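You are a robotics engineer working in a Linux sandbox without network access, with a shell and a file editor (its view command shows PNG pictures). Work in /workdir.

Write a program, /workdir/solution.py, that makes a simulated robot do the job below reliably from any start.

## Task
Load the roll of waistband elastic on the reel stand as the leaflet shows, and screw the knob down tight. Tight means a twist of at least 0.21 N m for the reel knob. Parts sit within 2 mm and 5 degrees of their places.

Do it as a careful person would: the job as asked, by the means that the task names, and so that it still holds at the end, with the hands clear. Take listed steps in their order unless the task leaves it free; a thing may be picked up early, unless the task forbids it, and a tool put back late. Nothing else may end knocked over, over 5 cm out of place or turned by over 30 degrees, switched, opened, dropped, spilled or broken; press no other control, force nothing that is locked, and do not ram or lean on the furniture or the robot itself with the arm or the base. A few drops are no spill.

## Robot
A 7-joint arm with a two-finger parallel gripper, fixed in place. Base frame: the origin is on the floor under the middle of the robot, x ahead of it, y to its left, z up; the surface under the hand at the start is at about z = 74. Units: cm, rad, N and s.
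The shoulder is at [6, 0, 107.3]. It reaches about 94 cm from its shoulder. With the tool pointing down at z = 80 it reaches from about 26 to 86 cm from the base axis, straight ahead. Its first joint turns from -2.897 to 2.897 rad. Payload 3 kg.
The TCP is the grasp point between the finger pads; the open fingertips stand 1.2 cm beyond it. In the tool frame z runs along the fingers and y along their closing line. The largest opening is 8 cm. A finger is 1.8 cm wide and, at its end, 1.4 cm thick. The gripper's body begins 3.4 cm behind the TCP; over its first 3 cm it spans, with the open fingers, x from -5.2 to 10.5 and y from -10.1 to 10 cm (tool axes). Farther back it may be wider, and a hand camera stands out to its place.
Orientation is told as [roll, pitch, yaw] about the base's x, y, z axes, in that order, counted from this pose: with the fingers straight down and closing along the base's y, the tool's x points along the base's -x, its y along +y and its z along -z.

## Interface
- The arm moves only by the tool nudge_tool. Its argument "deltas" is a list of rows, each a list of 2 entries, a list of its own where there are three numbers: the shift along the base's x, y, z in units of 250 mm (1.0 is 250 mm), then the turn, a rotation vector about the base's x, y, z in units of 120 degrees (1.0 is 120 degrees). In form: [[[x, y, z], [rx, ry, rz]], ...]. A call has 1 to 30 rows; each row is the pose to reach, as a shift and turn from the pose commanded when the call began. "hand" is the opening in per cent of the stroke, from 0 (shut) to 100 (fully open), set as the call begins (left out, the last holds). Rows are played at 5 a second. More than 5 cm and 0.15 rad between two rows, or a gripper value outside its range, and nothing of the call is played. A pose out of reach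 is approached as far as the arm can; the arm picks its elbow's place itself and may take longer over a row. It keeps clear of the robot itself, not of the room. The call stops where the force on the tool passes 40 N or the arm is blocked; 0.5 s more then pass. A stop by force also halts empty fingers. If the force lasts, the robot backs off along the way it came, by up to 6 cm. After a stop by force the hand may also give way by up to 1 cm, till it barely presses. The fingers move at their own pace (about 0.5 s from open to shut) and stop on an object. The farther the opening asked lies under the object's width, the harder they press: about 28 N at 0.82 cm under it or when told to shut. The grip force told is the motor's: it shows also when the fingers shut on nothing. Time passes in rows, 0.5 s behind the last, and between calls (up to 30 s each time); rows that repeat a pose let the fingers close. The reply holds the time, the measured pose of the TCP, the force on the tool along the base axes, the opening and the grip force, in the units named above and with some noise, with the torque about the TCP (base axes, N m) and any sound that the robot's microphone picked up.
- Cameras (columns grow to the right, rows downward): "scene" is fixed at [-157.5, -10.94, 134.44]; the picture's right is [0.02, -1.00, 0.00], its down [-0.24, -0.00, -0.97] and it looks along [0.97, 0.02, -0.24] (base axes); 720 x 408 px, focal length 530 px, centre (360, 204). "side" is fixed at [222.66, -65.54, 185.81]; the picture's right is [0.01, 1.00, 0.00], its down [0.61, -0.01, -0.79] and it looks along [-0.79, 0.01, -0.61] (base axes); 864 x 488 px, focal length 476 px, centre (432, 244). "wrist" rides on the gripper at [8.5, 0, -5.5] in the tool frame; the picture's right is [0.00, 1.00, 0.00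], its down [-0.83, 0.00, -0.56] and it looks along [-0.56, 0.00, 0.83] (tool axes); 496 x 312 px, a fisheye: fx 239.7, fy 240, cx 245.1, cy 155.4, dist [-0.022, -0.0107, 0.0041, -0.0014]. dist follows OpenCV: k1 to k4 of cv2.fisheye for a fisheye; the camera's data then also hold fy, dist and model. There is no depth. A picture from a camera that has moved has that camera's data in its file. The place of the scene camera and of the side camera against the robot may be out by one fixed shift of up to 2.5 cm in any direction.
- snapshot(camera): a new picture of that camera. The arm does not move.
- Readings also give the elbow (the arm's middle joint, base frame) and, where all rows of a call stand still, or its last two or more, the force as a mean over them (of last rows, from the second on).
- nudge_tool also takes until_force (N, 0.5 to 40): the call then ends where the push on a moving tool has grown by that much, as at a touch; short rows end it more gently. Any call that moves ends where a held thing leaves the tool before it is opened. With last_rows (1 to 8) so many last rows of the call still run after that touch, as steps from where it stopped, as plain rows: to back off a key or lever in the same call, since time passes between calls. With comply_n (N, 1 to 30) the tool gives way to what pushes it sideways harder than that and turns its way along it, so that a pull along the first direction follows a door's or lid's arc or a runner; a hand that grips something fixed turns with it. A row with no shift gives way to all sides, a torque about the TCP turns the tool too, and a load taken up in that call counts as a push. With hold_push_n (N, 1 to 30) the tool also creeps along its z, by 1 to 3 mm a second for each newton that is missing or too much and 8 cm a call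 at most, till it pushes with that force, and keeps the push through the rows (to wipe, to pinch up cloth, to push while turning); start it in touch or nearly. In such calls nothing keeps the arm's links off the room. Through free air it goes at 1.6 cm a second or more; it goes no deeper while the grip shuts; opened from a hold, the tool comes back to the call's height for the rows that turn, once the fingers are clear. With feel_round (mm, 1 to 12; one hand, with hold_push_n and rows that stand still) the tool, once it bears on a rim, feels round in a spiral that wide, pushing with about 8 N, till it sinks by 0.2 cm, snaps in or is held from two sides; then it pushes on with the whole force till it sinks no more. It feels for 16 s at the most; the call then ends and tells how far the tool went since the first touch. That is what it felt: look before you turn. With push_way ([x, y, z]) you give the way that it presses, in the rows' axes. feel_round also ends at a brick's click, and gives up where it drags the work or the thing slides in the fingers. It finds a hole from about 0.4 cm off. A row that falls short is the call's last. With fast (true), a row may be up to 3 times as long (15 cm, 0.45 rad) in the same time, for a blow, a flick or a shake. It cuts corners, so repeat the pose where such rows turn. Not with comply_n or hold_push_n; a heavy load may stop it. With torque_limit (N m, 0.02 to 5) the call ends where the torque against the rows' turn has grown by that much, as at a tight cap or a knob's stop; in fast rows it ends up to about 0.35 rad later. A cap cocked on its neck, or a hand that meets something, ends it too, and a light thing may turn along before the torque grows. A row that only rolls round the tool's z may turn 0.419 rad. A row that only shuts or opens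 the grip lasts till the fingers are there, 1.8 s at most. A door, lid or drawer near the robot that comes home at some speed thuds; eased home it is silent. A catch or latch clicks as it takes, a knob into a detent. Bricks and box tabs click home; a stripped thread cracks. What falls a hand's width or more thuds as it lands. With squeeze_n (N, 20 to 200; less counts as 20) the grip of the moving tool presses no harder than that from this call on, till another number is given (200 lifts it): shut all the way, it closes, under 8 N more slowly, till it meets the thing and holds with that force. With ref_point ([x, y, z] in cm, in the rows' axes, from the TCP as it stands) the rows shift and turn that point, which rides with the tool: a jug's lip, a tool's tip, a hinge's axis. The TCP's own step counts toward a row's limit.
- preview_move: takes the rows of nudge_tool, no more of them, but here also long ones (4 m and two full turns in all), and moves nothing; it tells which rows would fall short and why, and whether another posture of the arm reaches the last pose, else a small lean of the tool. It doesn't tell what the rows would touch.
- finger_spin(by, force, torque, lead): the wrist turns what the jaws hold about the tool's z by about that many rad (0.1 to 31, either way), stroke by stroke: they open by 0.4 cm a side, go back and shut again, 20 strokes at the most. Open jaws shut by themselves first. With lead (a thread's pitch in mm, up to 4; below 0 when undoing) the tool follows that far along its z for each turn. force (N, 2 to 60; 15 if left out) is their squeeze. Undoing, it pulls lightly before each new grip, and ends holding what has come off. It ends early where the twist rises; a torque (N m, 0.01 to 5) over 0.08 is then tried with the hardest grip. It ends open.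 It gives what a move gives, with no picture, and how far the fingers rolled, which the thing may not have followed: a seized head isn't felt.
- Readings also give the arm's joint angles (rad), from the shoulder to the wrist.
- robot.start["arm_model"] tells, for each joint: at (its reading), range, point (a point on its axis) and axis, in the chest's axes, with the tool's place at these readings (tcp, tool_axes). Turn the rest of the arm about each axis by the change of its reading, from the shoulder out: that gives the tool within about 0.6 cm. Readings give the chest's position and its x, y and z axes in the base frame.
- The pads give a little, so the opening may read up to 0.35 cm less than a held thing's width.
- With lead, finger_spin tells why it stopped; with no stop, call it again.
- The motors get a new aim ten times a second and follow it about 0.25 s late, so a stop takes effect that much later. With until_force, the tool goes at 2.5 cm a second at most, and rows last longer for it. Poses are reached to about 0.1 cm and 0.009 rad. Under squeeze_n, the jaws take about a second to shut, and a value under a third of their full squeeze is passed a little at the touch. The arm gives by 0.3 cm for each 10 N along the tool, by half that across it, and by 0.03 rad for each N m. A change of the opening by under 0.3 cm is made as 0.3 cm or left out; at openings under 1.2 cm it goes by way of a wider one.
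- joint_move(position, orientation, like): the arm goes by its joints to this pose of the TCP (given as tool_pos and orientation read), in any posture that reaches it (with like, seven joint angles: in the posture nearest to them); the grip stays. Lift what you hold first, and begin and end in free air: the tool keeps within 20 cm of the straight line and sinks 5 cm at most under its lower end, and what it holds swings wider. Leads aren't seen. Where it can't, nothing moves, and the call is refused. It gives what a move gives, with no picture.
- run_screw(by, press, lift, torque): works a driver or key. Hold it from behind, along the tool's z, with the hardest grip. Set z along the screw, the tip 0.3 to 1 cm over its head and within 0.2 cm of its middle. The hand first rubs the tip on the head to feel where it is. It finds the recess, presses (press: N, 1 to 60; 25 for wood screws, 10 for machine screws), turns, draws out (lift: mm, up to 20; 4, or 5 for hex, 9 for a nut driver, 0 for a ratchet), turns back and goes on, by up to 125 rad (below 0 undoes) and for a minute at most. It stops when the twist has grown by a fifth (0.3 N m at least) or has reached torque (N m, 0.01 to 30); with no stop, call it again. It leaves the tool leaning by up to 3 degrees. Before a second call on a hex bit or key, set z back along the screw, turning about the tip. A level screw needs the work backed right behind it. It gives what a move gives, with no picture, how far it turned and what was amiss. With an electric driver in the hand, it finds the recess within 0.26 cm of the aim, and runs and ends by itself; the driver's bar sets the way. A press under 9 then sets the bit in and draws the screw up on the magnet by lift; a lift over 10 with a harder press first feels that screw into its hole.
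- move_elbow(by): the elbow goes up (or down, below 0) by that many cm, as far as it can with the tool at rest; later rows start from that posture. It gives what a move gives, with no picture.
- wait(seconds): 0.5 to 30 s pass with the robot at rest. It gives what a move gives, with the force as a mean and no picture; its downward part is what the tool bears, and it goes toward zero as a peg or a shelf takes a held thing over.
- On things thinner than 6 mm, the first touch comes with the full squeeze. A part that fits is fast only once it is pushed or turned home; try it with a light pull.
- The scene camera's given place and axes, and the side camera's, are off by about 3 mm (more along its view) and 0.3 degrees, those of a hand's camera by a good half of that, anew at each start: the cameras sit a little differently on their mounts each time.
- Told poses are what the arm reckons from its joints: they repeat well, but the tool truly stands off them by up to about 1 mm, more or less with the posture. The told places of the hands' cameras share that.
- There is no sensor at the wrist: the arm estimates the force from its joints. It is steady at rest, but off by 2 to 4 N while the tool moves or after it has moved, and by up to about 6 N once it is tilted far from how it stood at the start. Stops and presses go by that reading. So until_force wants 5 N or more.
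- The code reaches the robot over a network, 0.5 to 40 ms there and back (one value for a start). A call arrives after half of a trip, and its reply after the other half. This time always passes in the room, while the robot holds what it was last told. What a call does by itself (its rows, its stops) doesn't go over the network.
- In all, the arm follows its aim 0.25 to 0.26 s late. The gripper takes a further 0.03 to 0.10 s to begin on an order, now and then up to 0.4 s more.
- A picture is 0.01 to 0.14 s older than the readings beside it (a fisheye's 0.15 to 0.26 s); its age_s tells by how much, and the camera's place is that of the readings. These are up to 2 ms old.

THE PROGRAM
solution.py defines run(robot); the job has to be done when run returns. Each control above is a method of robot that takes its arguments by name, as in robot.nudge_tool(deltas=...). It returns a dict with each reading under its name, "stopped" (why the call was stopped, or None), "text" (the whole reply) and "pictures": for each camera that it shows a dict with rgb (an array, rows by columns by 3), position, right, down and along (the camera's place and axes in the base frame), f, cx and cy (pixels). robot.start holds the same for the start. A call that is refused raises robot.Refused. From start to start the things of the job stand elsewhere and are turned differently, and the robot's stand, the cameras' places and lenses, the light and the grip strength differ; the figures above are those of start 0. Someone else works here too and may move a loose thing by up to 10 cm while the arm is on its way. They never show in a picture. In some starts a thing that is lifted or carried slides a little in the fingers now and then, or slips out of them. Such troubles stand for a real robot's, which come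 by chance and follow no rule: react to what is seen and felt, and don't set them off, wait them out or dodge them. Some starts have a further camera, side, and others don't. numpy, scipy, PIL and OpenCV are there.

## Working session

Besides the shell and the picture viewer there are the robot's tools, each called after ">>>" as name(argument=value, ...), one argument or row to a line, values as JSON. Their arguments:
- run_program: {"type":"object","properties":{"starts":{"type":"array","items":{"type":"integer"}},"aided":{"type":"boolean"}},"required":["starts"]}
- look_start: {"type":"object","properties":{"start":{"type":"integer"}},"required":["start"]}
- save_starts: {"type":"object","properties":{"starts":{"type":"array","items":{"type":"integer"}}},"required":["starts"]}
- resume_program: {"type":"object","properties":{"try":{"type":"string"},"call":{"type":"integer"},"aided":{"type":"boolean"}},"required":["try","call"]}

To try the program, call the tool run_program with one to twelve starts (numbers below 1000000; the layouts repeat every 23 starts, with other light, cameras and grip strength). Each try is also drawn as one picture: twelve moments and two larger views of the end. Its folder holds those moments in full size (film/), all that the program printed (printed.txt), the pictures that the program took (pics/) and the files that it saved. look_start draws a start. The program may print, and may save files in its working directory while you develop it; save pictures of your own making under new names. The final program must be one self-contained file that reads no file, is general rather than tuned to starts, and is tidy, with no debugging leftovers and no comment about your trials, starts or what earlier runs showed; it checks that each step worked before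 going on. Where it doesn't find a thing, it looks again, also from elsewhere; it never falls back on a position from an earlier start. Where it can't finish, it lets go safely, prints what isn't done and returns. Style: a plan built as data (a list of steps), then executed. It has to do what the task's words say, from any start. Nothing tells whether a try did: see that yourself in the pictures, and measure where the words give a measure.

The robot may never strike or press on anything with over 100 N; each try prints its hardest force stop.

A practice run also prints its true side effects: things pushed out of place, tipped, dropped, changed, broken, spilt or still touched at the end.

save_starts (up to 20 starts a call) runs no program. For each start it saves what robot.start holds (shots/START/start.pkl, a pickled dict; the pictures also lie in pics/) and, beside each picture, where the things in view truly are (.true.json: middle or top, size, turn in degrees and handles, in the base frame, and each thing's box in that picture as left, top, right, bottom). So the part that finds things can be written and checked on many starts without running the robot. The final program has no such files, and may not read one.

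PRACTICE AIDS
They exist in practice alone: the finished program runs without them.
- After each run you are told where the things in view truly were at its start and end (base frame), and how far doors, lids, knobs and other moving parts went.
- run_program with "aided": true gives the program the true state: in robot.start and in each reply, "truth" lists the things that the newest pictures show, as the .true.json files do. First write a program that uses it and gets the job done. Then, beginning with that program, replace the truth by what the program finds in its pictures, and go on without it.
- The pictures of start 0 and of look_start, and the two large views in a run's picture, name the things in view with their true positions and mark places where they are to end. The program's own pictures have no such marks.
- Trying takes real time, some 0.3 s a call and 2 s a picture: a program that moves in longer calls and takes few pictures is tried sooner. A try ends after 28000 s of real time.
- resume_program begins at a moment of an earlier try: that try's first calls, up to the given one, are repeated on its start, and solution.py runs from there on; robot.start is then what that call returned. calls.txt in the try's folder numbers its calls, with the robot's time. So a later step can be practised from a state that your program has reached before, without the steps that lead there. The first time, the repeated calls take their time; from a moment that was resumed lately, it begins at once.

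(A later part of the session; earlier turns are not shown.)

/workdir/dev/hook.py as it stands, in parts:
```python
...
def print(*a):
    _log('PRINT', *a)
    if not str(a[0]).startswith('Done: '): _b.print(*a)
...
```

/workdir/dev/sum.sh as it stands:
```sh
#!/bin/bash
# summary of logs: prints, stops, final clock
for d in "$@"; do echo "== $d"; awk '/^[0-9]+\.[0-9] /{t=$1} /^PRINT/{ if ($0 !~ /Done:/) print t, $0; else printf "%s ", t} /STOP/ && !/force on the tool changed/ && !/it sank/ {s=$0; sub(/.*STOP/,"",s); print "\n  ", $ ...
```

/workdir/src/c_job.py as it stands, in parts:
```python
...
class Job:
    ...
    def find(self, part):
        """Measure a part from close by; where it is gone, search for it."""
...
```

```bash
cd /workdir && dev/sum.sh runs/035_* | cut -c1-200 | grep -v '^$' | head -90; grep -n "fit upper\|fit reel knob knob\|PRINT\|screw\|feel" runs/035_start2028/log.txt | tail -42 | cut -c1-260
```

```text
== runs/035_start2020
2.4 3.5 23.9 28.1 53.3 62.6 PRINT Trying again: the reel core is no longer where it was.
   83.0 carry<bring_over_stand<mount STOP  stopped in row 14: the held thing left the tool; the commanded pose i
83.0 PRINT Trying again: the reel core is not in the jaws.
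113.8 
   129.6 carry<bring_over_stand<mount STOP  stopped in row 4: the held thing left the tool; the commanded pose is
129.6 PRINT Trying again: the elastic roll is not in the jaws.
161.0 175.2 202.8 
   423.7 screw<fasten<carry_out STOP  the twist at the wrist rose to the torque asked for {'fingers rolled'
424.4 430.9 
== runs/035_start2021
3.6 13.4 34.5 39.0 66.4 91.1 119.8 124.3 128.9 PRINT Trying again: the upper flange is no longer where it was.
153.8 
   367.7 screw<fasten<carry_out STOP  the twist at the wrist rose to the torque asked for {'fingers rolled'
368.4 374.6 
== runs/035_start2022
2.4 3.5 22.0 26.6 53.2 81.8 109.5 113.9 138.3 
   403.0 screw<fasten<carry_out STOP  the twist at the wrist rose to the torque asked for {'fingers rolled'
403.7 408.5 
== runs/035_start2023
2.2 3.3 25.9 30.4 57.0 81.6 123.0 127.4 152.5 
   376.0 screw<fasten<carry_out STOP  the twist at the wrist rose to the torque asked for {'fingers rolled'
376.7 383.0 
== runs/035_start2024
3.8 4.9 23.5 27.8 53.9 81.1 109.9 114.4 
   125.4 carry<bring_over_stand<mount STOP  stopped in row 6: the held thing left the tool; the commanded pose is
125.4 PRINT Trying again: the upper flange is not in the jaws.
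149.9 
   344.0 screw<fasten<carry_out STOP  the twist at the wrist rose to the torque asked for {'fingers rolled'
344.8 350.7 
== runs/035_start2025
5.0 6.1 23.8 28.1 54.6 63.6 PRINT Trying again: the reel core is no longer where it was.
94.2 128.7 133.1 155.8 
   347.9 screw<fasten<carry_out STOP  the twist at the wrist rose to the torque asked for {'fingers rolled'
348.6 355.0 
== runs/035_start2026
3.2 4.3 23.1 27.4 54.4 78.0 108.1 112.6 136.0 
   330.3 screw<fasten<carry_out STOP  the twist at the wrist rose to the torque asked for {'fingers rolled'
331.0 337.4 
== runs/035_start2027
2.0 3.1 23.1 27.6 54.1 78.5 106.1 117.9 140.3 
   346.5 screw<fasten<carry_out STOP  the twist at the wrist rose to the torque asked for {'fingers rolled'
347.2 353.3 
== runs/035_start2028
2.2 3.3 21.5 27.4 53.9 80.1 118.0 131.0 156.7 213.8 PRINT Trying again: the knob is not on the stud.
   410.5 screw<fasten<carry_out STOP  the twist at the wrist rose to the torque asked for {'fingers rolled'
411.2 416.9 
== runs/035_start2029
1.8 2.9 24.6 29.0 55.6 81.7 115.6 120.0 142.2 
   338.5 screw<fasten<carry_out STOP  the twist at the wrist rose to the torque asked for {'fingers rolled'
339.2 344.6 
== runs/035_start2030
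6.0 7.1 24.4 28.5 55.3 82.2 114.7 119.1 141.7 147.6 PRINT Trying again: the reel knob is no longer where it was.
   363.3 screw<fasten<carry_out STOP  the twist at the wrist rose to the torque asked for {'fingers rolled'
364.0 369.7 
== runs/035_start2031
2.4 3.6 25.9 30.1 56.8 82.8 112.6 117.0 139.9 
   356.3 screw<fasten<carry_out STOP  the twist at the wrist rose to the torque asked for {'fingers rolled'
357.0 362.8 
105:PRINT Done: put the lower flange on the spindle.
157:PRINT Done: put the core over its hub.
259:PRINT Done: put the roll over the core.
273:PRINT Done: centre the roll.
276:   fit upper flange measure_guess 1 [69.45 -6.35 74.85] tilt [0.13 0.22] q 1.00 moved [-0.25 -0.01  0.45] 
279:   fit upper flange confirm 1 [69.46 -6.35 74.85] tilt [0.15 0.19] q 0.99 moved [0.01 0.   0.  ] 
280:   fit upper flange confirm 2 [69.46 -6.35 74.85] tilt [0.16 0.19] q 0.99 moved [0.01 0.   0.  ] 
283:   fit upper flange confirm 1 [69.47 -6.33 74.81] tilt [0.27 0.13] q 0.88 moved [ 0.01  0.02 -0.04] 
284:   fit upper flange confirm 3 [69.46 -6.34 74.83] tilt [0.06 0.15] q 0.97 moved [ 0.01  0.   -0.02] 
288:   fit upper flange <genexpr> 1 [ 70.09 -33.71  84.3 ] tilt [-0.17  0.1 ] q 0.89 moved [-0.01  0.11 -0.02] 
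289:   fit upper flange <genexpr> 1 [ 70.1  -33.71  84.3 ] tilt [-0.18  0.11] q 0.89 moved [-0.01  0.11 -0.02] 
293:   fit upper flange <genexpr> 1 [ 70.1  -33.7   83.29] tilt [-0.18  0.17] q 0.88 moved [ 0.02 -0.01 -0.02] 
294:   fit upper flange <genexpr> 1 [ 70.1  -33.7   83.29] tilt [-0.18  0.17] q 0.88 moved [ 0.02 -0.01 -0.02] 
298:   fit upper flange <genexpr> 1 [ 70.08 -33.84  83.39] tilt [ 0.19 -0.19] q 0.88 moved [-0.01  0.02  0.03] 
299:   fit upper flange <genexpr> 1 [ 70.08 -33.84  83.39] tilt [ 0.19 -0.19] q 0.88 moved [-0.01  0.02  0.03] 
303:   fit upper flange <genexpr> 1 [ 70.01 -33.77  83.38] tilt [ 0.15 -0.19] q 0.88 moved [-0.01 -0.04 -0.03] 
304:   fit upper flange <genexpr> 1 [ 70.01 -33.77  83.38] tilt [ 0.15 -0.19] q 0.88 moved [-0.01 -0.04 -0.03] 
308:   fit upper flange <genexpr> 1 [ 70.11 -33.75  79.89] tilt [ 0.15 -0.2 ] q 0.85 moved [0.01 0.02 0.03] 
309:   fit upper flange <genexpr> 1 [ 70.11 -33.75  79.89] tilt [ 0.15 -0.2 ] q 0.85 moved [0.01 0.02 0.03] 
314:   fit upper flange is_home 1 [ 70.1  -33.75  79.83] tilt [-0.22  0.14] q 0.91 moved [ 0.05  0.07 -0.03] 
315:PRINT Done: put the upper flange on.
382:   fit upper flange track_stand 1 [ 70.1  -33.75  79.85] tilt [-0.01 -0.01] q 0.90 moved [ 0.05  0.07 -0.  ] 
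387:   fit upper flange track_stand 1 [ 70.1  -33.74  79.85] tilt [-0.01 -0.  ] q 0.91 moved [-0.    0.02 -0.01] 
389:195.3 feel_for_hole<start_knob<fasten 3 {'hold_push_n': 5, 'feel_round': 4} [70.04, -33.82, 84.46] [0.012, -0.005, -0.429] F [-5.0, 0.4, 10.4] Mz 0.05 gap 3.04  {'the tool went since the first touch': [-0.06, 0.01, -0.01]}
390:213.1 screw<start_knob<fasten 0 {'by': 3.14, 'force': 15, 'torque': 0.3, 'lead': 1.25} [70.09, -33.86, 84.34] [0.014, 0.012, -0.426] F [-0.6, 0.7, 0.5] Mz 0.02 gap 4.77  {'fingers rolled': 3.142, 'strokes': 3}
393:   fit upper flange track_stand 1 [ 70.09 -33.74  79.85] tilt [-0.02  0.  ] q 0.80 moved [-0.   -0.01 -0.  ] 
397:PRINT Trying again: the knob is not on the stud.
402:   fit upper flange measure_guess 1 [ 70.11 -33.76  79.84] tilt [-0.28  0.08] q 0.91 moved [0.18 0.01 0.04] 
403:   fit upper flange measure_guess 1 [ 81.88 -41.74  81.84] tilt [-0.46 -5.51] q 0.38 moved [-1.8   1.53  2.04] 
404:   fit upper flange measure_guess 1 [ 84.01 -15.98  80.09] tilt [-1.71  0.63] q 0.36 moved [-0.17  0.29  0.29] 
405:   fit upper flange measure_guess 1 [ 75.39 -28.48  79.35] tilt [0.6  4.81] q 0.23 moved [-0.29 -0.46 -0.45] 
407:   fit upper flange track_stand 1 [ 70.09 -33.76  79.85] tilt [ 0.01 -0.01] q 0.92 moved [-0.02  0.   -0.  ] 
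413:   fit upper flange track_stand 1 [ 70.09 -33.76  79.85] tilt [ 0.01 -0.01] q 0.91 moved [-0. -0. -0.] 
418:286.9 screw<fasten<carry_out 0 {'by': 31.0, 'force': 15, 'torque': 0.3, 'lead': 1.25} [70.13, -33.8, 83.86] [-0.002, 0.0, -2.596] F [0.2, -1.7, 1.7] Mz 0.0 gap 4.77  {'fingers rolled': 17.802, 'strokes': 7}
421:   fit upper flange track_stand 1 [ 70.05 -33.77  79.85] tilt [ 0.01 -0.  ] q 0.86 moved [-0.03 -0.01 -0.01] 
426:352.1 screw<fasten<carry_out 0 {'by': 31.0, 'force': 15, 'torque': 0.3, 'lead': 1.25} [70.1, -33.84, 83.59] [-0.01, -0.005, -2.609] F [-0.6, -1.7, 1.3] Mz 0.03 gap 4.77  {'fingers rolled': 15.708, 'strokes': 6}
429:   fit upper flange track_stand 1 [ 70.08 -33.78  79.85] tilt [0. 0.] q 0.85 moved [ 0.02 -0.01 -0.01] 
434:410.5 screw<fasten<carry_out 0 {'by': 31.0, 'force': 15, 'torque': 0.3, 'lead': 1.25} [70.1, -33.93, 83.86] [0.0, 0.005, -0.246] F [0.4, -0.9, 2.4] Mz 0.03 gap 4.7 STOP the twist at the wrist rose to the torque asked for {'fingers rolled': 5.48, 'strokes':
437:   fit upper flange track_stand 1 [ 69.92 -33.81  79.85] tilt [-0.02 -0.  ] q 0.83 moved [-0.15 -0.03 -0.01] 
441:PRINT Done: screw the knob down tight.
445:   fit upper flange track_stand 1 [ 69.92 -33.83  79.85] tilt [-0.    0.01] q 0.90 moved [-0.   -0.01 -0.  ] 
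450:PRINT Done: take the hand clear and check the reel.
```

View /workdir/runs/035_start2028/film.png

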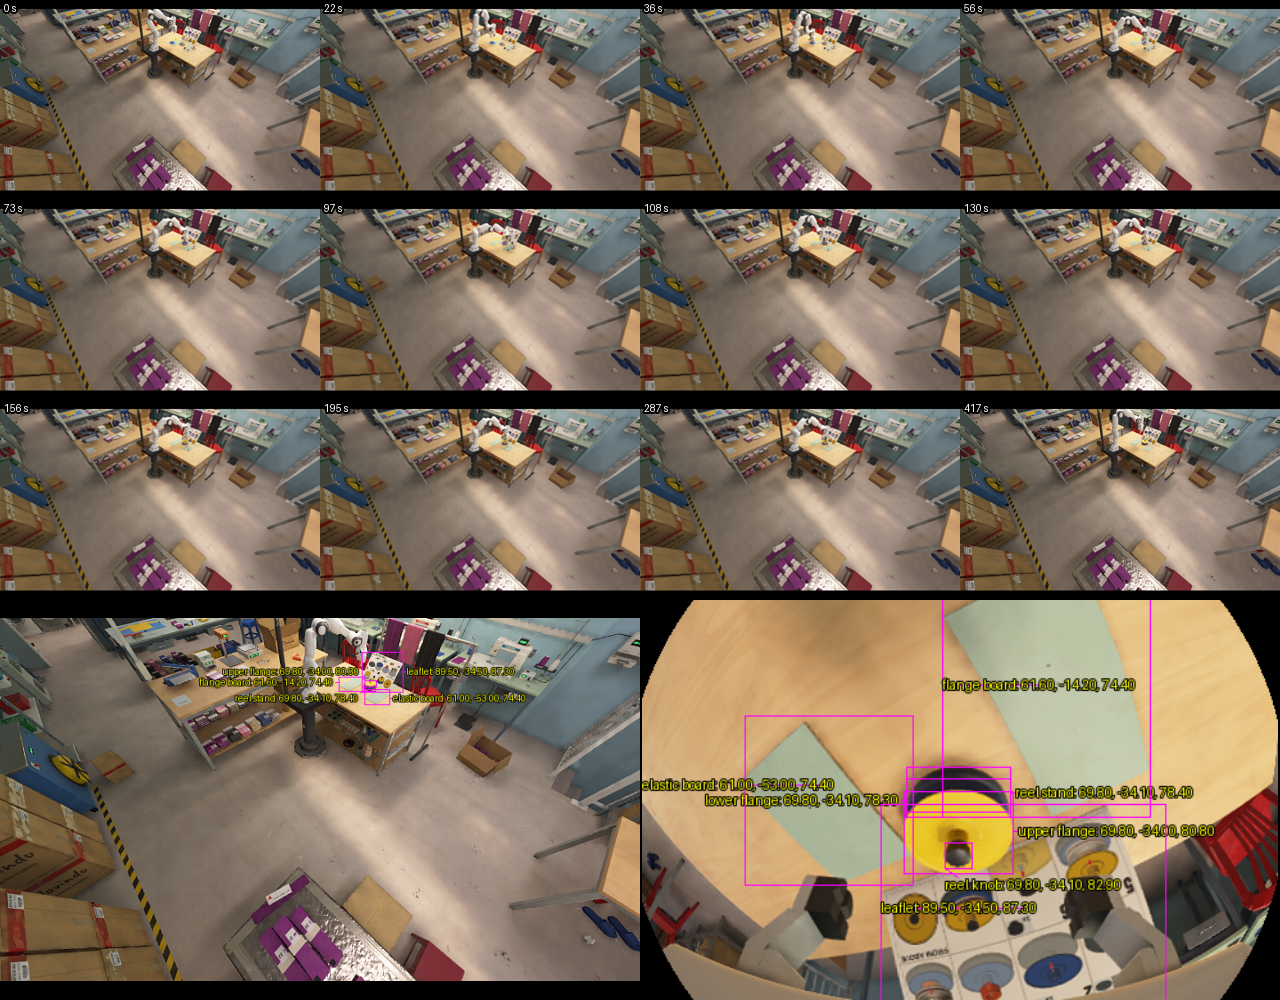

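```bash
cd /workdir && grep -n "fit reel stand" runs/035_start2028/log.txt | cut -c1-170 | head -14; sed -n 384,440p runs/035_start2028/log.txt | cut -c1-210
```

```text
5:   fit reel stand measure_guess 1 [ 63.11 -31.86  74.17] tilt [-0.51  0.2 ] q 0.86 moved [-0.06 -0.03  0.17] 
6:   fit reel stand measure_guess 1 [ 53.24 -54.2   73.99] tilt [-0.06 -0.01] q 0.16 moved [ 0.07  1.13 -0.01] 
66:   fit reel stand measure_guess 1 [ 70.06 -33.73  74.05] tilt [ 0.25 -0.02] q 0.94 moved [ 0.24 -0.02  0.05] 
67:   fit reel stand measure_guess 1 [ 86.17 -42.48  73.77] tilt [ 0.05 -0.23] q 0.14 moved [-1.15 -0.27 -0.23] 
68:   fit reel stand measure_guess 1 [ 85.46 -18.25  73.87] tilt [ 0.33 -0.11] q 0.13 moved [-0.86  0.46 -0.13] 
71:   fit reel stand measure_guess 1 [ 70.11 -33.79  74.06] tilt [0.04 0.16] q 0.99 moved [ 0.03 -0.09  0.06] 
90:   fit reel stand track_stand 1 [ 70.11 -33.76  74.06] tilt [-0.  0.] q 1.00 moved [ 0.01  0.03 -0.  ] 
95:   fit reel stand track_stand 1 [ 70.13 -33.78  74.06] tilt [ 0. -0.] q 1.00 moved [ 0.01 -0.02  0.  ] 
snap 43 look<line_up<start_knob
   fit reel knob <genexpr> 1 [ 70.14 -33.73  83.3 ] tilt [ 0.03 -0.3 ] q 0.58 moved [ 0.01  0.01 -0.05] 
   fit reel knob <genexpr> 1 [ 70.14 -33.73  83.3 ] tilt [ 0.03 -0.3 ] q 0.57 moved [ 0.01  0.01 -0.05] 
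   fit upper flange track_stand 1 [ 70.1  -33.74  79.85] tilt [-0.01 -0.  ] q 0.91 moved [-0.    0.02 -0.01] 
178.2 creep<lower<start_knob 14 {'until_force': 7} [70.08, -33.82, 84.46] [0.003, 0.005, -0.485] F [-1.7, -1.1, 4.1] Mz 0.17 gap 3.07 STOP stopped in row 7: the force on the tool changed by as much as was asked
195.3 feel_for_hole<start_knob<fasten 3 {'hold_push_n': 5, 'feel_round': 4} [70.04, -33.82, 84.46] [0.012, -0.005, -0.429] F [-5.0, 0.4, 10.4] Mz 0.05 gap 3.04  {'the tool went since the first touch': [-0.06, 0
213.1 screw<start_knob<fasten 0 {'by': 3.14, 'force': 15, 'torque': 0.3, 'lead': 1.25} [70.09, -33.86, 84.34] [0.014, 0.012, -0.426] F [-0.6, 0.7, 0.5] Mz 0.02 gap 4.77  {'fingers rolled': 3.142, 'strokes': 3}
213.8 open_to<knob_between_jaws<fasten 1 {'hand': 59.38} [70.09, -33.86, 84.34] [0.014, 0.012, -0.426] F [-0.6, 0.7, 0.5] Mz 0.01 gap 4.77  
snap 44 look<look<knob_height
   fit upper flange track_stand 1 [ 70.09 -33.74  79.85] tilt [-0.02  0.  ] q 0.80 moved [-0.   -0.01 -0.  ] 
   fit reel knob <genexpr> 1 [ 70.09 -33.74  81.96] tilt [0. 0.] q 0.00 moved [0. 0. 0.] 
   fit reel knob <genexpr> 1 [ 70.08 -33.74  82.62] tilt [ 0.01 -0.  ] q 0.47 moved [-0.01  0.01  0.31] 
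   fit reel knob <genexpr> 1 [ 70.08 -33.74  82.62] tilt [ 0.01 -0.  ] q 0.47 moved [-0.02  0.01 -0.04] 
PRINT Trying again: the knob is not on the stud.
214.8 open_to<free_hand<carry_out 1 {'hand': 65.88} [70.09, -33.86, 84.34] [0.014, 0.01, -0.426] F [-0.5, 0.7, 0.5] Mz 0.02 gap 5.27  
215.7 free_hand<carry_out<<module> 2 {} [70.13, -33.91, 88.3] [0.014, 0.012, -0.426] F [-0.7, -0.3, 2.4] Mz 0.05 gap 5.27  
216.8 travel<go_over<close_look 3 {'hand': 100} [70.13, -33.73, 88.74] [0.001, -0.007, -0.487] F [-0.4, -0.2, 1.6] Mz 0.02 gap 7.98  
snap 45 look<look<close_look
   fit upper flange measure_guess 1 [ 70.11 -33.76  79.84] tilt [-0.28  0.08] q 0.91 moved [0.18 0.01 0.04] 
   fit upper flange measure_guess 1 [ 81.88 -41.74  81.84] tilt [-0.46 -5.51] q 0.38 moved [-1.8   1.53  2.04] 
   fit upper flange measure_guess 1 [ 84.01 -15.98  80.09] tilt [-1.71  0.63] q 0.36 moved [-0.17  0.29  0.29] 
   fit upper flange measure_guess 1 [ 75.39 -28.48  79.35] tilt [0.6  4.81] q 0.23 moved [-0.29 -0.46 -0.45] 
snap 46 look<look<knob_height
   fit upper flange track_stand 1 [ 70.09 -33.76  79.85] tilt [ 0.01 -0.01] q 0.92 moved [-0.02  0.   -0.  ] 
   fit reel knob <genexpr> 1 [ 70.09 -33.76  82.64] tilt [-0. -0.] q 1.00 moved [0.01 0.   0.68] 
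   fit reel knob <genexpr> 1 [ 70.09 -33.75  82.64] tilt [-0. -0.] q 1.00 moved [0.   0.01 0.33] 
   fit reel knob <genexpr> 1 [ 70.09 -33.75  82.64] tilt [-0. -0.] q 1.00 moved [ 0.    0.01 -0.01] 
218.2 open_to<knob_between_jaws<fasten 1 {'hand': 59.38} [70.12, -33.74, 88.75] [0.001, -0.007, -0.487] F [-0.4, -0.3, 1.6] Mz 0.02 gap 4.77  
snap 47 look<look<knob_height
   fit upper flange track_stand 1 [ 70.09 -33.76  79.85] tilt [ 0.01 -0.01] q 0.91 moved [-0. -0. -0.] 
   fit reel knob <genexpr> 1 [ 70.09 -33.75  82.63] tilt [-0. -0.] q 1.00 moved [0.01 0.01 0.68] 
   fit reel knob <genexpr> 1 [ 70.09 -33.75  82.64] tilt [-0. -0.] q 1.00 moved [0.   0.01 0.33] 
   fit reel knob <genexpr> 1 [ 70.09 -33.75  82.64] tilt [-0. -0.] q 1.00 moved [ 0.    0.01 -0.02] 
222.1 creep<fasten<carry_out 16 {'until_force': 7} [70.11, -33.71, 84.39] [0.001, -0.007, -0.487] F [0.1, 0.3, 2.5] Mz 0.21 gap 4.77  
286.9 screw<fasten<carry_out 0 {'by': 31.0, 'force': 15, 'torque': 0.3, 'lead': 1.25} [70.13, -33.8, 83.86] [-0.002, 0.0, -2.596] F [0.2, -1.7, 1.7] Mz 0.0 gap 4.77  {'fingers rolled': 17.802, 'strokes': 7}
287.6 open_to<knob_between_jaws<fasten 1 {'hand': 59.38} [70.13, -33.8, 83.86] [-0.002, 0.0, -2.596] F [0.2, -1.7, 1.7] Mz 0.01 gap 4.77  
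snap 48 look<look<knob_height
   fit upper flange track_stand 1 [ 70.05 -33.77  79.85] tilt [ 0.01 -0.  ] q 0.86 moved [-0.03 -0.01 -0.01] 
   fit reel knob <genexpr> 1 [ 70.08 -33.82  82.23] tilt [0.02 0.01] q 0.93 moved [ 0.02 -0.05  0.28] 
   fit reel knob <genexpr> 1 [ 70.08 -33.82  82.23] tilt [0.02 0.01] q 0.93 moved [ 0.02 -0.05 -0.07] 
   fit reel knob <genexpr> 1 [ 70.08 -33.82  82.24] tilt [0.02 0.01] q 0.93 moved [ 0.03 -0.05 -0.42] 
288.8 creep<fasten<carry_out 2 {'until_force': 7} [70.12, -33.84, 84.03] [-0.002, 0.0, -2.596] F [0.0, -1.8, 1.3] Mz 0.0 gap 4.77  
352.1 screw<fasten<carry_out 0 {'by': 31.0, 'force': 15, 'torque': 0.3, 'lead': 1.25} [70.1, -33.84, 83.59] [-0.01, -0.005, -2.609] F [-0.6, -1.7, 1.3] Mz 0.03 gap 4.77  {'fingers rolled': 15.708, 'strokes': 6}
352.8 open_to<knob_between_jaws<fasten 1 {'hand': 59.38} [70.1, -33.84, 83.6] [-0.01, -0.005, -2.609] F [-0.7, -1.7, 1.3] Mz 0.03 gap 4.77  
snap 49 look<look<knob_height
   fit upper flange track_stand 1 [ 70.08 -33.78  79.85] tilt [0. 0.] q 0.85 moved [ 0.02 -0.01 -0.01] 
   fit reel knob <genexpr> 1 [ 70.09 -33.82  81.91] tilt [0.01 0.02] q 0.97 moved [ 0.01 -0.04 -0.04] 
   fit reel knob <genexpr> 1 [ 70.09 -33.82  81.91] tilt [0.01 0.02] q 0.97 moved [ 0.02 -0.04 -0.39] 
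   fit reel knob <genexpr> 1 [ 70.08 -33.78  82.66] tilt [0. 0.] q 0.00 moved [0. 0. 0.] 
353.9 creep<fasten<carry_out 2 {'until_force': 7} [70.08, -33.75, 83.8] [0.004, 0.0, -2.609] F [-0.3, -1.8, 1.8] Mz 0.07 gap 4.77  
410.5 screw<fasten<carry_out 0 {'by': 31.0, 'force': 15, 'torque': 0.3, 'lead': 1.25} [70.1, -33.93, 83.86] [0.0, 0.005, -0.246] F [0.4, -0.9, 2.4] Mz 0.03 gap 4.7 STOP the twist at the wrist rose to the torque
411.2 open_to<knob_between_jaws<fasten 1 {'hand': 59.38} [70.1, -33.93, 83.86] [0.0, 0.005, -0.246] F [0.4, -0.9, 2.3] Mz 0.03 gap 4.7  
snap 50 look<look<knob_height
   fit upper flange track_stand 1 [ 69.92 -33.81  79.85] tilt [-0.02 -0.  ] q 0.83 moved [-0.15 -0.03 -0.01] 
   fit reel knob <genexpr> 1 [ 69.92 -33.83  81.93] tilt [-0.  0.] q 0.72 moved [-0.   -0.01 -0.02] 
   fit reel knob <genexpr> 1 [ 69.92 -33.83  81.94] tilt [-0.  0.] q 0.72 moved [-0.   -0.01 -0.37] 
   fit reel knob <genexpr> 1 [ 69.93 -33.79  82.97] tilt [-0.   -0.01] q 0.29 moved [0.01 0.03 0.31] 
```

>>> run_program(
  starts=[2032,2033,2034,2035,2036,2037,2038,2039,2040,2041,2042,2043],
)

```text
start 2032: the program ran to its end; ended at 362 s after 128 calls; force stops 0; side effects: none; picture: runs/036_start2032/film.png
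truly, at the start (base frame, cm): reel stand middle [62.8, -34.9, 78.4], turned -82.0 degrees; lower flange middle [54.5, -14.5, 76.1], turned -90.0 degrees; reel core middle [53.3, -51.4, 76.0], turned -92.0 degrees; elastic roll middle [64.0, -62.4, 76.0], turned -162.0 degrees; upper flange middle [70.5, -14.5, 75.8], turned -90.0 degrees; reel knob middle [53.1, -59.4, 75.8], turned -92.0 degrees; flange board middle [62.5, -14.5, 74.4], turned -90.0 degrees
truly, at the end (base frame, cm): reel stand middle [53.4, -35.1, 78.4], turned -81.0 degrees; lower flange middle [53.4, -35.1, 78.3], turned -111.0 degrees; reel core middle [53.4, -35.1, 78.5], turned -81.0 degrees; elastic roll middle [53.3, -35.1, 78.5], turned -151.0 degrees; upper flange middle [53.4, -35.1, 80.8], turned -114.0 degrees; reel knob middle [53.4, -35.1, 82.9], turned -111.0 degrees; flange board middle [62.5, -14.5, 74.4], turned -90.0 degrees; elastic board middle [60.7, -55.1, 74.4], turned -92.0 degrees; leaflet middle [89.5, -34.5, 87.3], turned -90.0 degrees

start 2033: the program ran to its end; ended at 354 s after 122 calls; force stops 0; side effects: none; picture: runs/036_start2033/film.png
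truly, at the start (base frame, cm): reel stand middle [24.0, 61.3, 78.4], turned -168.0 degrees; lower flange middle [-2.2, 56.2, 76.1], turned 68.0 degrees; reel core middle [40.8, 60.4, 76.0], turned -4.0 degrees; elastic roll middle [53.1, 73.3, 76.0], turned -6.0 degrees; upper flange middle [4.5, 75.5, 75.8], turned 0.0 degrees; reel knob middle [40.7, 68.1, 75.8], turned -10.0 degrees; flange board middle [4.5, 67.5, 74.4], turned 0.0 degrees
truly, at the end (base frame, cm): reel stand middle [24.0, 61.3, 78.4], turned -168.0 degrees; lower flange middle [23.9, 61.3, 78.3], turned 44.0 degrees; reel core middle [24.0, 61.3, 78.5], turned 10.0 degrees; elastic roll middle [23.9, 61.3, 78.5], turned 10.0 degrees; upper flange middle [24.0, 61.3, 80.8], turned -17.0 degrees; reel knob middle [24.0, 61.3, 82.9], turned -33.0 degrees; flange board middle [4.5, 67.5, 74.4], turned 0.0 degrees; elastic board middle [44.8, 67.7, 74.4], turned -4.0 degrees

start 2034: the program ran to its end; ended at 363 s after 138 calls; force stops 0; side effects: none; picture: runs/036_start2034/film.png
truly, at the start (base frame, cm): reel stand middle [23.4, 74.8, 78.4], turned -10.0 degrees; lower flange middle [2.5, 61.8, 76.1], turned 145.0 degrees; reel core middle [38.6, 63.4, 76.0], turned 165.0 degrees; elastic roll middle [50.6, 74.5, 76.0], turned -27.0 degrees; upper flange middle [3.5, 80.5, 75.8], turned 1.0 degrees; reel knob middle [49.0, 63.5, 75.8], turned 0.0 degrees; flange board middle [3.6, 72.5, 74.4], turned 1.0 degrees
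truly, at the end (base frame, cm): reel stand middle [23.4, 74.8, 78.4], turned -9.0 degrees; lower flange middle [23.4, 74.8, 78.3], turned 126.0 degrees; reel core middle [23.4, 74.9, 78.5], turned -174.0 degrees; elastic roll middle [23.4, 74.8, 78.5], turned -9.0 degrees; upper flange middle [23.4, 74.8, 80.8], turned -14.0 degrees; reel knob middle [23.4, 74.8, 82.9], turned -5.0 degrees; flange board middle [3.6, 72.5, 74.4], turned 1.0 degrees; elastic board middle [44.5, 71.0, 74.4], turned 0.0 degrees
Trying again: the lower flange is not in the jaws.

start 2035: the program ran to its end; ended at 365 s after 131 calls; force stops 0; side effects: none; picture: runs/036_start2035/film.png
truly, at the start (base frame, cm): reel stand middle [64.1, -35.9, 78.4], turned -92.0 degrees; lower flange middle [51.5, -7.1, 76.1], turned -151.0 degrees; reel core middle [53.5, -51.0, 76.0], turned -90.0 degrees; elastic roll middle [72.5, -58.0, 76.0], turned -85.0 degrees; upper flange middle [70.5, -12.8, 75.8], turned -90.0 degrees; reel knob middle [53.6, -57.5, 75.8], turned 78.0 degrees; flange board middle [62.5, -12.8, 74.4], turned -90.0 degrees
truly, at the end (base frame, cm): reel stand middle [64.0, -35.9, 78.4], turned -93.0 degrees; lower flange middle [64.0, -35.9, 78.3], turned -171.0 degrees; reel core middle [64.0, -35.9, 78.5], turned -76.0 degrees; elastic roll middle [63.9, -35.8, 78.5], turned -79.0 degrees; upper flange middle [64.0, -36.0, 80.8], turned -112.0 degrees; reel knob middle [64.0, -35.9, 82.9], turned 59.0 degrees; flange board middle [62.5, -12.8, 74.4], turned -90.0 degrees; elastic board middle [61.0, -54.5, 74.4], turned -90.0 degrees; leaflet middle [89.5, -34.5, 87.3], turned -90.0 degrees

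start 2036: the program ran to its end; ended at 377 s after 135 calls; force stops 0; side effects: none; picture: runs/036_start2036/film.png
truly, at the start (base frame, cm): reel stand middle [62.5, -28.5, 78.4], turned -83.0 degrees; lower flange middle [53.1, -1.4, 76.1], turned -80.0 degrees; reel core middle [53.2, -43.1, 76.0], turned 79.0 degrees; elastic roll middle [68.4, -57.3, 76.0], turned 97.0 degrees; upper flange middle [70.5, -9.5, 75.8], turned -90.0 degrees; reel knob middle [56.7, -53.3, 75.8], turned -54.0 degrees; flange board middle [62.5, -9.5, 74.4], turned -90.0 degrees
truly, at the end (base frame, cm): reel stand middle [62.4, -28.5, 78.4], turned -85.0 degrees; lower flange middle [62.4, -28.5, 78.3], turned -106.0 degrees; reel core middle [62.4, -28.5, 78.5], turned 96.0 degrees; elastic roll middle [62.4, -28.6, 78.5], turned 111.0 degrees; upper flange middle [62.3, -28.5, 80.8], turned -110.0 degrees; reel knob middle [62.4, -28.5, 82.9], turned -74.0 degrees; flange board middle [62.5, -9.5, 74.4], turned -90.0 degrees; elastic board middle [61.0, -49.5, 74.4], turned -90.0 degrees; leaflet middle [89.5, -29.5, 87.3], turned -90.0 degrees

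start 2037: the program ran to its end; ended at 353 s after 125 calls; force stops 0; side effects: none; picture: runs/036_start2037/film.png
truly, at the start (base frame, cm): reel stand middle [64.8, -40.4, 78.4], turned -168.0 degrees; lower flange middle [54.5, -19.5, 76.1], turned -90.0 degrees; reel core middle [53.8, -55.6, 76.0], turned -90.0 degrees; elastic roll middle [70.4, -61.1, 76.0], turned -58.0 degrees; upper flange middle [70.5, -19.5, 75.8], turned -90.0 degrees; reel knob middle [55.3, -63.7, 75.8], turned -53.0 degrees; flange board middle [62.5, -19.5, 74.4], turned -90.0 degrees
truly, at the end (base frame, cm): reel stand middle [64.8, -40.3, 78.4], turned -167.0 degrees; lower flange middle [64.8, -40.3, 78.3], turned -102.0 degrees; reel core middle [64.8, -40.3, 78.5], turned -74.0 degrees; elastic roll middle [64.8, -40.4, 78.5], turned -48.0 degrees; upper flange middle [64.8, -40.4, 80.8], turned -107.0 degrees; reel knob middle [64.8, -40.3, 82.9], turned -60.0 degrees; flange board middle [62.5, -19.5, 74.4], turned -90.0 degrees; elastic board middle [61.3, -59.2, 74.4], turned -90.0 degrees; leaflet middle [89.5, -39.5, 87.3], turned -90.0 degrees

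start 2038: the program ran to its end; ended at 440 s after 183 calls; force stops 0; side effects: none; picture: runs/036_start2038/film.png
truly, at the start (base frame, cm): reel stand middle [62.6, -39.2, 78.4], turned -102.0 degrees; lower flange middle [50.8, -20.7, 76.1], turned -171.0 degrees; reel core middle [53.5, -56.0, 76.0], turned -90.0 degrees; elastic roll middle [71.4, -56.1, 76.0], turned 82.0 degrees; upper flange middle [70.5, -19.5, 75.8], turned -90.0 degrees; reel knob middle [53.5, -64.0, 75.8], turned -90.0 degrees; flange board middle [62.5, -19.5, 74.4], turned -90.0 degrees
truly, at the end (base frame, cm): reel stand middle [62.7, -39.2, 78.4], turned -102.0 degrees; lower flange middle [62.7, -39.1, 78.3], turned -177.0 degrees; reel core middle [62.7, -39.2, 78.5], turned -80.0 degrees; elastic roll middle [62.7, -39.2, 78.5], turned 90.0 degrees; upper flange middle [62.7, -39.2, 80.8], turned -106.0 degrees; reel knob middle [62.7, -39.2, 82.9], turned -95.0 degrees; flange board middle [62.5, -19.5, 74.4], turned -90.0 degrees; elastic board middle [61.0, -59.5, 74.4], turned -90.0 degrees; leaflet middle [89.5, -39.5, 87.3], turned -90.0 degrees
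Trying again: the reel core is not in the jaws.
Trying again: the reel core is not in the jaws.
Trying again: the upper flange is no longer where it was.
Trying again: the reel knob is not in the jaws.

start 2039: the program ran to its end; ended at 440 s after 170 calls; force stops 0; side effects: none; picture: runs/036_start2039/film.png
truly, at the start (base frame, cm): reel stand middle [58.4, -32.7, 78.4], turned -89.0 degrees; lower flange middle [51.6, -5.5, 76.0], turned -24.0 degrees; reel core middle [56.3, -49.8, 76.0], turned -98.0 degrees; elastic roll middle [67.1, -61.7, 76.0], turned -133.0 degrees; upper flange middle [70.5, -11.5, 75.8], turned -5.0 degrees; reel knob middle [63.5, -47.5, 75.8], turned -129.0 degrees
truly, at the end (base frame, cm): reel stand middle [58.4, -32.7, 78.4], turned -89.0 degrees; lower flange middle [58.4, -32.7, 78.3], turned -49.0 degrees; reel core middle [58.5, -32.6, 78.5], turned -83.0 degrees; elastic roll middle [58.5, -32.7, 78.5], turned -124.0 degrees; upper flange middle [58.4, -32.7, 80.8], turned -27.0 degrees; reel knob middle [58.4, -32.7, 82.9], turned 118.0 degrees; flange board middle [62.5, -14.5, 74.4], turned -90.0 degrees; elastic board middle [63.2, -54.3, 74.4], turned -98.0 degrees; leaflet middle [89.5, -34.5, 87.3], turned -90.0 degrees
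Trying again: the reel knob is not in the jaws.
Trying again: the reel knob is not in the jaws.

start 2040: the program ran to its end; ended at 365 s after 120 calls; force stops 0; side effects: none; picture: runs/036_start2040/film.png
truly, at the start (base frame, cm): reel stand middle [63.9, -20.2, 78.4], turned 168.0 degrees; lower flange middle [50.8, 8.6, 76.1], turned -70.0 degrees; reel core middle [54.6, -36.8, 76.0], turned 0.0 degrees; elastic roll middle [69.1, -47.4, 76.0], turned 51.0 degrees; upper flange middle [71.0, -1.5, 75.8], turned 93.0 degrees; reel knob middle [53.5, -44.0, 75.8], turned -90.0 degrees; flange board middle [62.5, 0.5, 74.4], turned -90.0 degrees
truly, at the end (base frame, cm): reel stand middle [63.8, -20.2, 78.4], turned 166.0 degrees; lower flange middle [63.8, -20.2, 78.3], turned -96.0 degrees; reel core middle [63.7, -20.1, 78.5], turned 17.0 degrees; elastic roll middle [63.7, -20.1, 78.5], turned 67.0 degrees; upper flange middle [63.8, -20.2, 80.8], turned 73.0 degrees; reel knob middle [63.8, -20.2, 82.9], turned -97.0 degrees; flange board middle [62.5, 0.5, 74.4], turned -90.0 degrees; elastic board middle [61.0, -39.5, 74.4], turned -90.0 degrees; leaflet middle [89.5, -19.5, 87.3], turned -90.0 degrees

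start 2041: the program ran to its end; ended at 394 s after 121 calls; force stops 0; side effects: none; picture: runs/036_start2041/film.png
truly, at the start (base frame, cm): reel stand middle [61.3, -29.7, 78.4], turned -150.0 degrees; lower flange middle [51.3, -3.6, 76.1], turned -167.0 degrees; reel core middle [53.5, -46.0, 76.0], turned -90.0 degrees; elastic roll middle [65.5, -54.6, 76.0], turned -78.0 degrees; upper flange middle [70.5, -9.5, 75.8], turned -90.0 degrees; reel knob middle [53.5, -54.0, 75.8], turned -90.0 degrees; elastic board middle [61.0, -49.5, 74.4], turned -90.0 degrees
truly, at the end (base frame, cm): reel stand middle [61.3, -29.7, 78.4], turned -154.0 degrees; lower flange middle [61.4, -29.7, 78.3], turned 164.0 degrees; reel core middle [61.4, -29.7, 78.5], turned -78.0 degrees; elastic roll middle [61.4, -29.8, 78.5], turned -67.0 degrees; upper flange middle [61.3, -29.8, 80.8], turned -114.0 degrees; reel knob middle [61.3, -29.7, 82.9], turned -120.0 degrees; flange board middle [62.5, -9.5, 74.4], turned -90.0 degrees; elastic board middle [61.0, -49.5, 74.4], turned -90.0 degrees; leaflet middle [89.5, -29.5, 87.3], turned -90.0 degrees

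start 2042: the program ran to its end; ended at 352 s after 122 calls; force stops 0; side effects: none; picture: runs/036_start2042/film.png
truly, at the start (base frame, cm): reel stand middle [64.6, -34.5, 78.4], turned 149.0 degrees; lower flange middle [51.0, -7.4, 76.1], turned 122.0 degrees; reel core middle [53.5, -51.0, 76.0], turned -90.0 degrees; elastic roll middle [63.9, -61.5, 76.0], turned 176.0 degrees; upper flange middle [70.1, -6.0, 75.8], turned 2.0 degrees; reel knob middle [53.5, -59.0, 75.8], turned -90.0 degrees; flange board middle [61.6, -14.1, 74.4], turned -88.0 degrees
truly, at the end (base frame, cm): reel stand middle [56.1, -35.7, 78.4], turned 151.0 degrees; lower flange middle [56.1, -35.7, 78.3], turned 97.0 degrees; reel core middle [56.1, -35.7, 78.5], turned -78.0 degrees; elastic roll middle [56.2, -35.8, 78.5], turned -173.0 degrees; upper flange middle [56.1, -35.7, 80.8], turned -26.0 degrees; reel knob middle [56.1, -35.7, 82.9], turned -95.0 degrees; flange board middle [61.6, -14.1, 74.4], turned -88.0 degrees; elastic board middle [61.0, -54.5, 74.4], turned -90.0 degrees; leaflet middle [89.5, -34.5, 87.3], turned -90.0 degrees

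start 2043: the program ran to its end; ended at 343 s after 116 calls; force stops 0; side effects: none; picture: runs/036_start2043/film.png
truly, at the start (base frame, cm): reel stand middle [58.3, -25.6, 78.4], turned -91.0 degrees; lower flange middle [50.4, -5.6, 76.1], turned 17.0 degrees; reel core middle [53.5, -41.0, 76.0], turned -90.0 degrees; elastic roll middle [67.9, -42.2, 76.0], turned 74.0 degrees; upper flange middle [70.9, 4.5, 75.8], turned -84.0 degrees; reel knob middle [53.5, -49.0, 75.8], turned -90.0 degrees; flange board middle [62.5, -4.5, 74.4], turned -90.0 degrees
truly, at the end (base frame, cm): reel stand middle [58.3, -25.6, 78.4], turned -91.0 degrees; lower flange middle [58.3, -25.6, 78.3], turned -5.0 degrees; reel core middle [58.3, -25.7, 78.5], turned -75.0 degrees; elastic roll middle [58.2, -25.6, 78.5], turned 82.0 degrees; upper flange middle [58.3, -25.6, 80.8], turned -114.0 degrees; reel knob middle [58.3, -25.6, 82.9], turned -119.0 degrees; flange board middle [62.5, -4.5, 74.4], turned -90.0 degrees; elastic board middle [61.0, -44.5, 74.4], turned -90.0 degrees; leaflet middle [89.5, -24.5, 87.3], turned -90.0 degrees
```

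```bash
cd /workdir && for s in 2032 2042; do echo == $s; grep -n "fit reel stand\|shut<" runs/036_start$s/log.txt | grep -v "q 0.[0-5]" | cut -c1-120 | head -6; done
python3 - <<'E'
import re,glob,numpy as np
for f in sorted(glob.glob('runs/03[56]_*/log.txt')):
    L=open(f).read().splitlines(); best=(0,'')
    for l in L:
        m=re.search(r" F \[([^\]]*)\]",l)
        if m:
            F=np.linalg.norm([float(x) for x in m.group(1).split(',')])
            if F>best[0]: best=(F,l.split()[1])
    sc=[l for l in L if 'screw<fasten' in l]
    tot=sum(float(re.search(r"'fingers rolled': ([-\d.]+)",l).group(1)) for l in sc)
    print(f[5:18],'maxF %.1f'%best[0],best[1],'calls',len(sc),'rolled %.1f'%tot, sc[-1][sc[-1].find('{',sc[-1].find('STOP')):], [l for l in L if 'sound' in l or 'heard' in l][:1] and 'SOUND')
E
grep -h -o "'[a-z ]*sound[a-z ]*': [^}]*" runs/03[56]_*/log.txt | sort | uniq -c | head; grep -h -o -i "twist[^;]\{0,80\}" runs/0[12]*/printed.txt 2>/dev/null | sort | uniq -c | sort -rn | head -5; ls dev
```

```text
== 2032
5:   fit reel stand measure_guess 1 [ 62.64 -34.98  73.96] tilt [ 0.42 -0.69] q 0.94 moved [ 0.05 -0.35 -0.04] 
67:   fit reel stand measure_guess 1 [ 53.56 -35.07  73.85] tilt [0.27 1.35] q 0.96 moved [ 0.28 -0.41 -0.15] 
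70:   fit reel stand measure_guess 1 [ 53.48 -35.08  73.93] tilt [ 0.29 -0.05] q 0.99 moved [-0.01  0.02 -0.07] 
84:35.8 shut<pick<mount 3 {'hand': 0} [54.57, -14.5, 77.12] [-0.002, 0.0, -0.29] F [-0.8, 0.0, 2.2] Mz 0.15 gap 2.64  
89:   fit reel stand track_stand 1 [ 53.5  -35.1   73.93] tilt [ 0. -0.] q 1.00 moved [ 0.02 -0.02  0.  ] 
94:   fit reel stand track_stand 1 [ 53.48 -35.11  73.93] tilt [ 0. -0.] q 1.00 moved [-0.02 -0.01  0.  ] 
== 2042
5:   fit reel stand measure_guess 1 [ 64.31 -34.75  73.92] tilt [0.07 0.07] q 0.95 moved [ 0.16 -0.24 -0.08] 
64:   fit reel stand measure_guess 1 [ 56.25 -35.78  73.99] tilt [0.47 0.68] q 0.95 moved [ 0.25 -0.42 -0.01] 
67:   fit reel stand measure_guess 1 [ 56.2  -35.79  73.97] tilt [0.39 0.25] q 0.99 moved [-0.05  0.01 -0.03] 
81:36.0 shut<pick<mount 3 {'hand': 0} [51.04, -7.24, 77.16] [-0.009, 0.007, -0.164] F [-0.2, -0.2, 1.1] Mz -0.01 gap 2.6
86:   fit reel stand track_stand 1 [ 56.25 -35.77  73.97] tilt [0. 0.] q 1.00 moved [0.05 0.02 0.  ] 
91:   fit reel stand track_stand 1 [ 56.24 -35.78  73.97] tilt [ 0. -0.] q 1.00 moved [-0.01 -0.02  0.  ] 
035_start2020 maxF 7.4 press<thread_on<mount calls 3 rolled 40.0 {'fingers rolled': 6.283, 'strokes': 5} []
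035_start2021 maxF 4.5 feel_for_hole<start_knob<fasten calls 3 rolled 35.1 {'fingers rolled': 1.239, 'strokes': 3} []
035_start2022 maxF 3.3 carry<right_knob<knob_in_the_open calls 3 rolled 34.5 {'fingers rolled': 1.518, 'strokes': 3} []
035_start2023 maxF 6.5 press<thread_on<mount calls 3 rolled 36.9 {'fingers rolled': 3.211, 'strokes': 4} []
035_start2024 maxF 3.0 shut<pick<mount calls 3 rolled 35.0 {'fingers rolled': 1.518, 'strokes': 3} []
035_start2025 maxF 3.5 open_to<let_go<mount calls 3 rolled 35.0 {'fingers rolled': 1.484, 'strokes': 3} []
035_start2026 maxF 2.3 feel_for_hole<start_knob<fasten calls 3 rolled 34.4 {'fingers rolled': 0.733, 'strokes': 2} []
035_start2027 maxF 10.1 feel_for_hole<start_knob<fasten calls 3 rolled 34.8 {'fingers rolled': 1.117, 'strokes': 3} []
035_start2028 maxF 11.5 feel_for_hole<start_knob<fasten calls 3 rolled 39.0 {'fingers rolled': 5.48, 'strokes': 7} []
035_start2029 maxF 6.2 press<thread_on<mount calls 3 rolled 34.8 {'fingers rolled': 1.1, 'strokes': 3} []
035_start2030 maxF 2.8 travel<pick<mount calls 3 rolled 36.1 {'fingers rolled': 2.548, 'strokes': 6} []
035_start2031 maxF 5.9 travel<go_over<is_home calls 3 rolled 37.2 {'fingers rolled': 3.683, 'strokes': 5} []
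036_start2032 maxF 7.1 drag<centre_roll<carry_out calls 3 rolled 36.9 {'fingers rolled': 3.211, 'strokes': 5} []
036_start2033 maxF 8.8 drag<centre_roll<carry_out calls 3 rolled 34.8 {'fingers rolled': 1.117, 'strokes': 3} []
036_start2034 maxF 7.5 press<drag<centre_roll calls 3 rolled 35.1 {'fingers rolled': 1.937, 'strokes': 3} []
036_start2035 maxF 7.1 drag<centre_roll<carry_out calls 3 rolled 35.0 {'fingers rolled': 1.518, 'strokes': 3} []
036_start2036 maxF 8.2 drag<centre_roll<carry_out calls 3 rolled 37.1 {'fingers rolled': 3.456, 'strokes': 5} []
036_start2037 maxF 6.6 press<drag<centre_roll calls 3 rolled 34.5 {'fingers rolled': 2.251, 'strokes': 3} []
036_start2038 maxF 9.2 press<thread_on<mount calls 3 rolled 34.4 {'fingers rolled': 1.92, 'strokes': 3} []
036_start2039 maxF 7.5 drag<centre_roll<carry_out calls 3 rolled 34.8 {'fingers rolled': 1.065, 'strokes': 3} []
036_start2040 maxF 4.4 shut<pick<mount calls 3 rolled 40.4 {'fingers rolled': 6.72, 'strokes': 5} []
036_start2041 maxF 4.2 feel_for_hole<start_knob<fasten calls 3 rolled 38.7 {'fingers rolled': 4.992, 'strokes': 8} []
036_start2042 maxF 5.4 feel_for_hole<start_knob<fasten calls 3 rolled 34.4 {'fingers rolled': 0.716, 'strokes': 2} []
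036_start2043 maxF 5.7 feel_for_hole<start_knob<fasten calls 3 rolled 35.2 {'fingers rolled': 1.501, 'strokes': 3} []
      2 twist at the wrist rose to the torque asked for']
      1 twist at the wrist rose to the torque asked for Mz 0.03 [(' knob', -87.0, [63.7, -24.
      1 twist at the wrist rose to the torque asked for Mz -0.11 [(' knob', -90.0, [63.7, -24
      1 twist at the wrist rose to the torque asked for Mz -0.1 [(' knob', -81.0, [63.7, -24.
      1 twist at the wrist rose to the torque asked for Mz -0.04 [(' knob', -82.0, [63.7, -24
base.py
bundle.py
c_job_v1.py
cams.pkl
colours.pkl
colours.py
confq.py
det.py
dropsum.sh
ev.py
evalfit.py
exp_83.py
exp_drop.py
exp_fast.py
exp_hook.py
exp_knob.py
exp_roll.py
geo.py
heldknob.py
hook.py
knobcmp.py
knobev.py
knobev2.py
knobev3.py
knobev4.pkl
knobev4.py
knobfeel.py
knobfit.py
knobrun.py
knobset.pkl
knobset.py
mark.py
meas.py
nospin.py
ovl.png
ovl.py
plain.py
postures.py
rollrel.py
sheet.py
sum.sh
```

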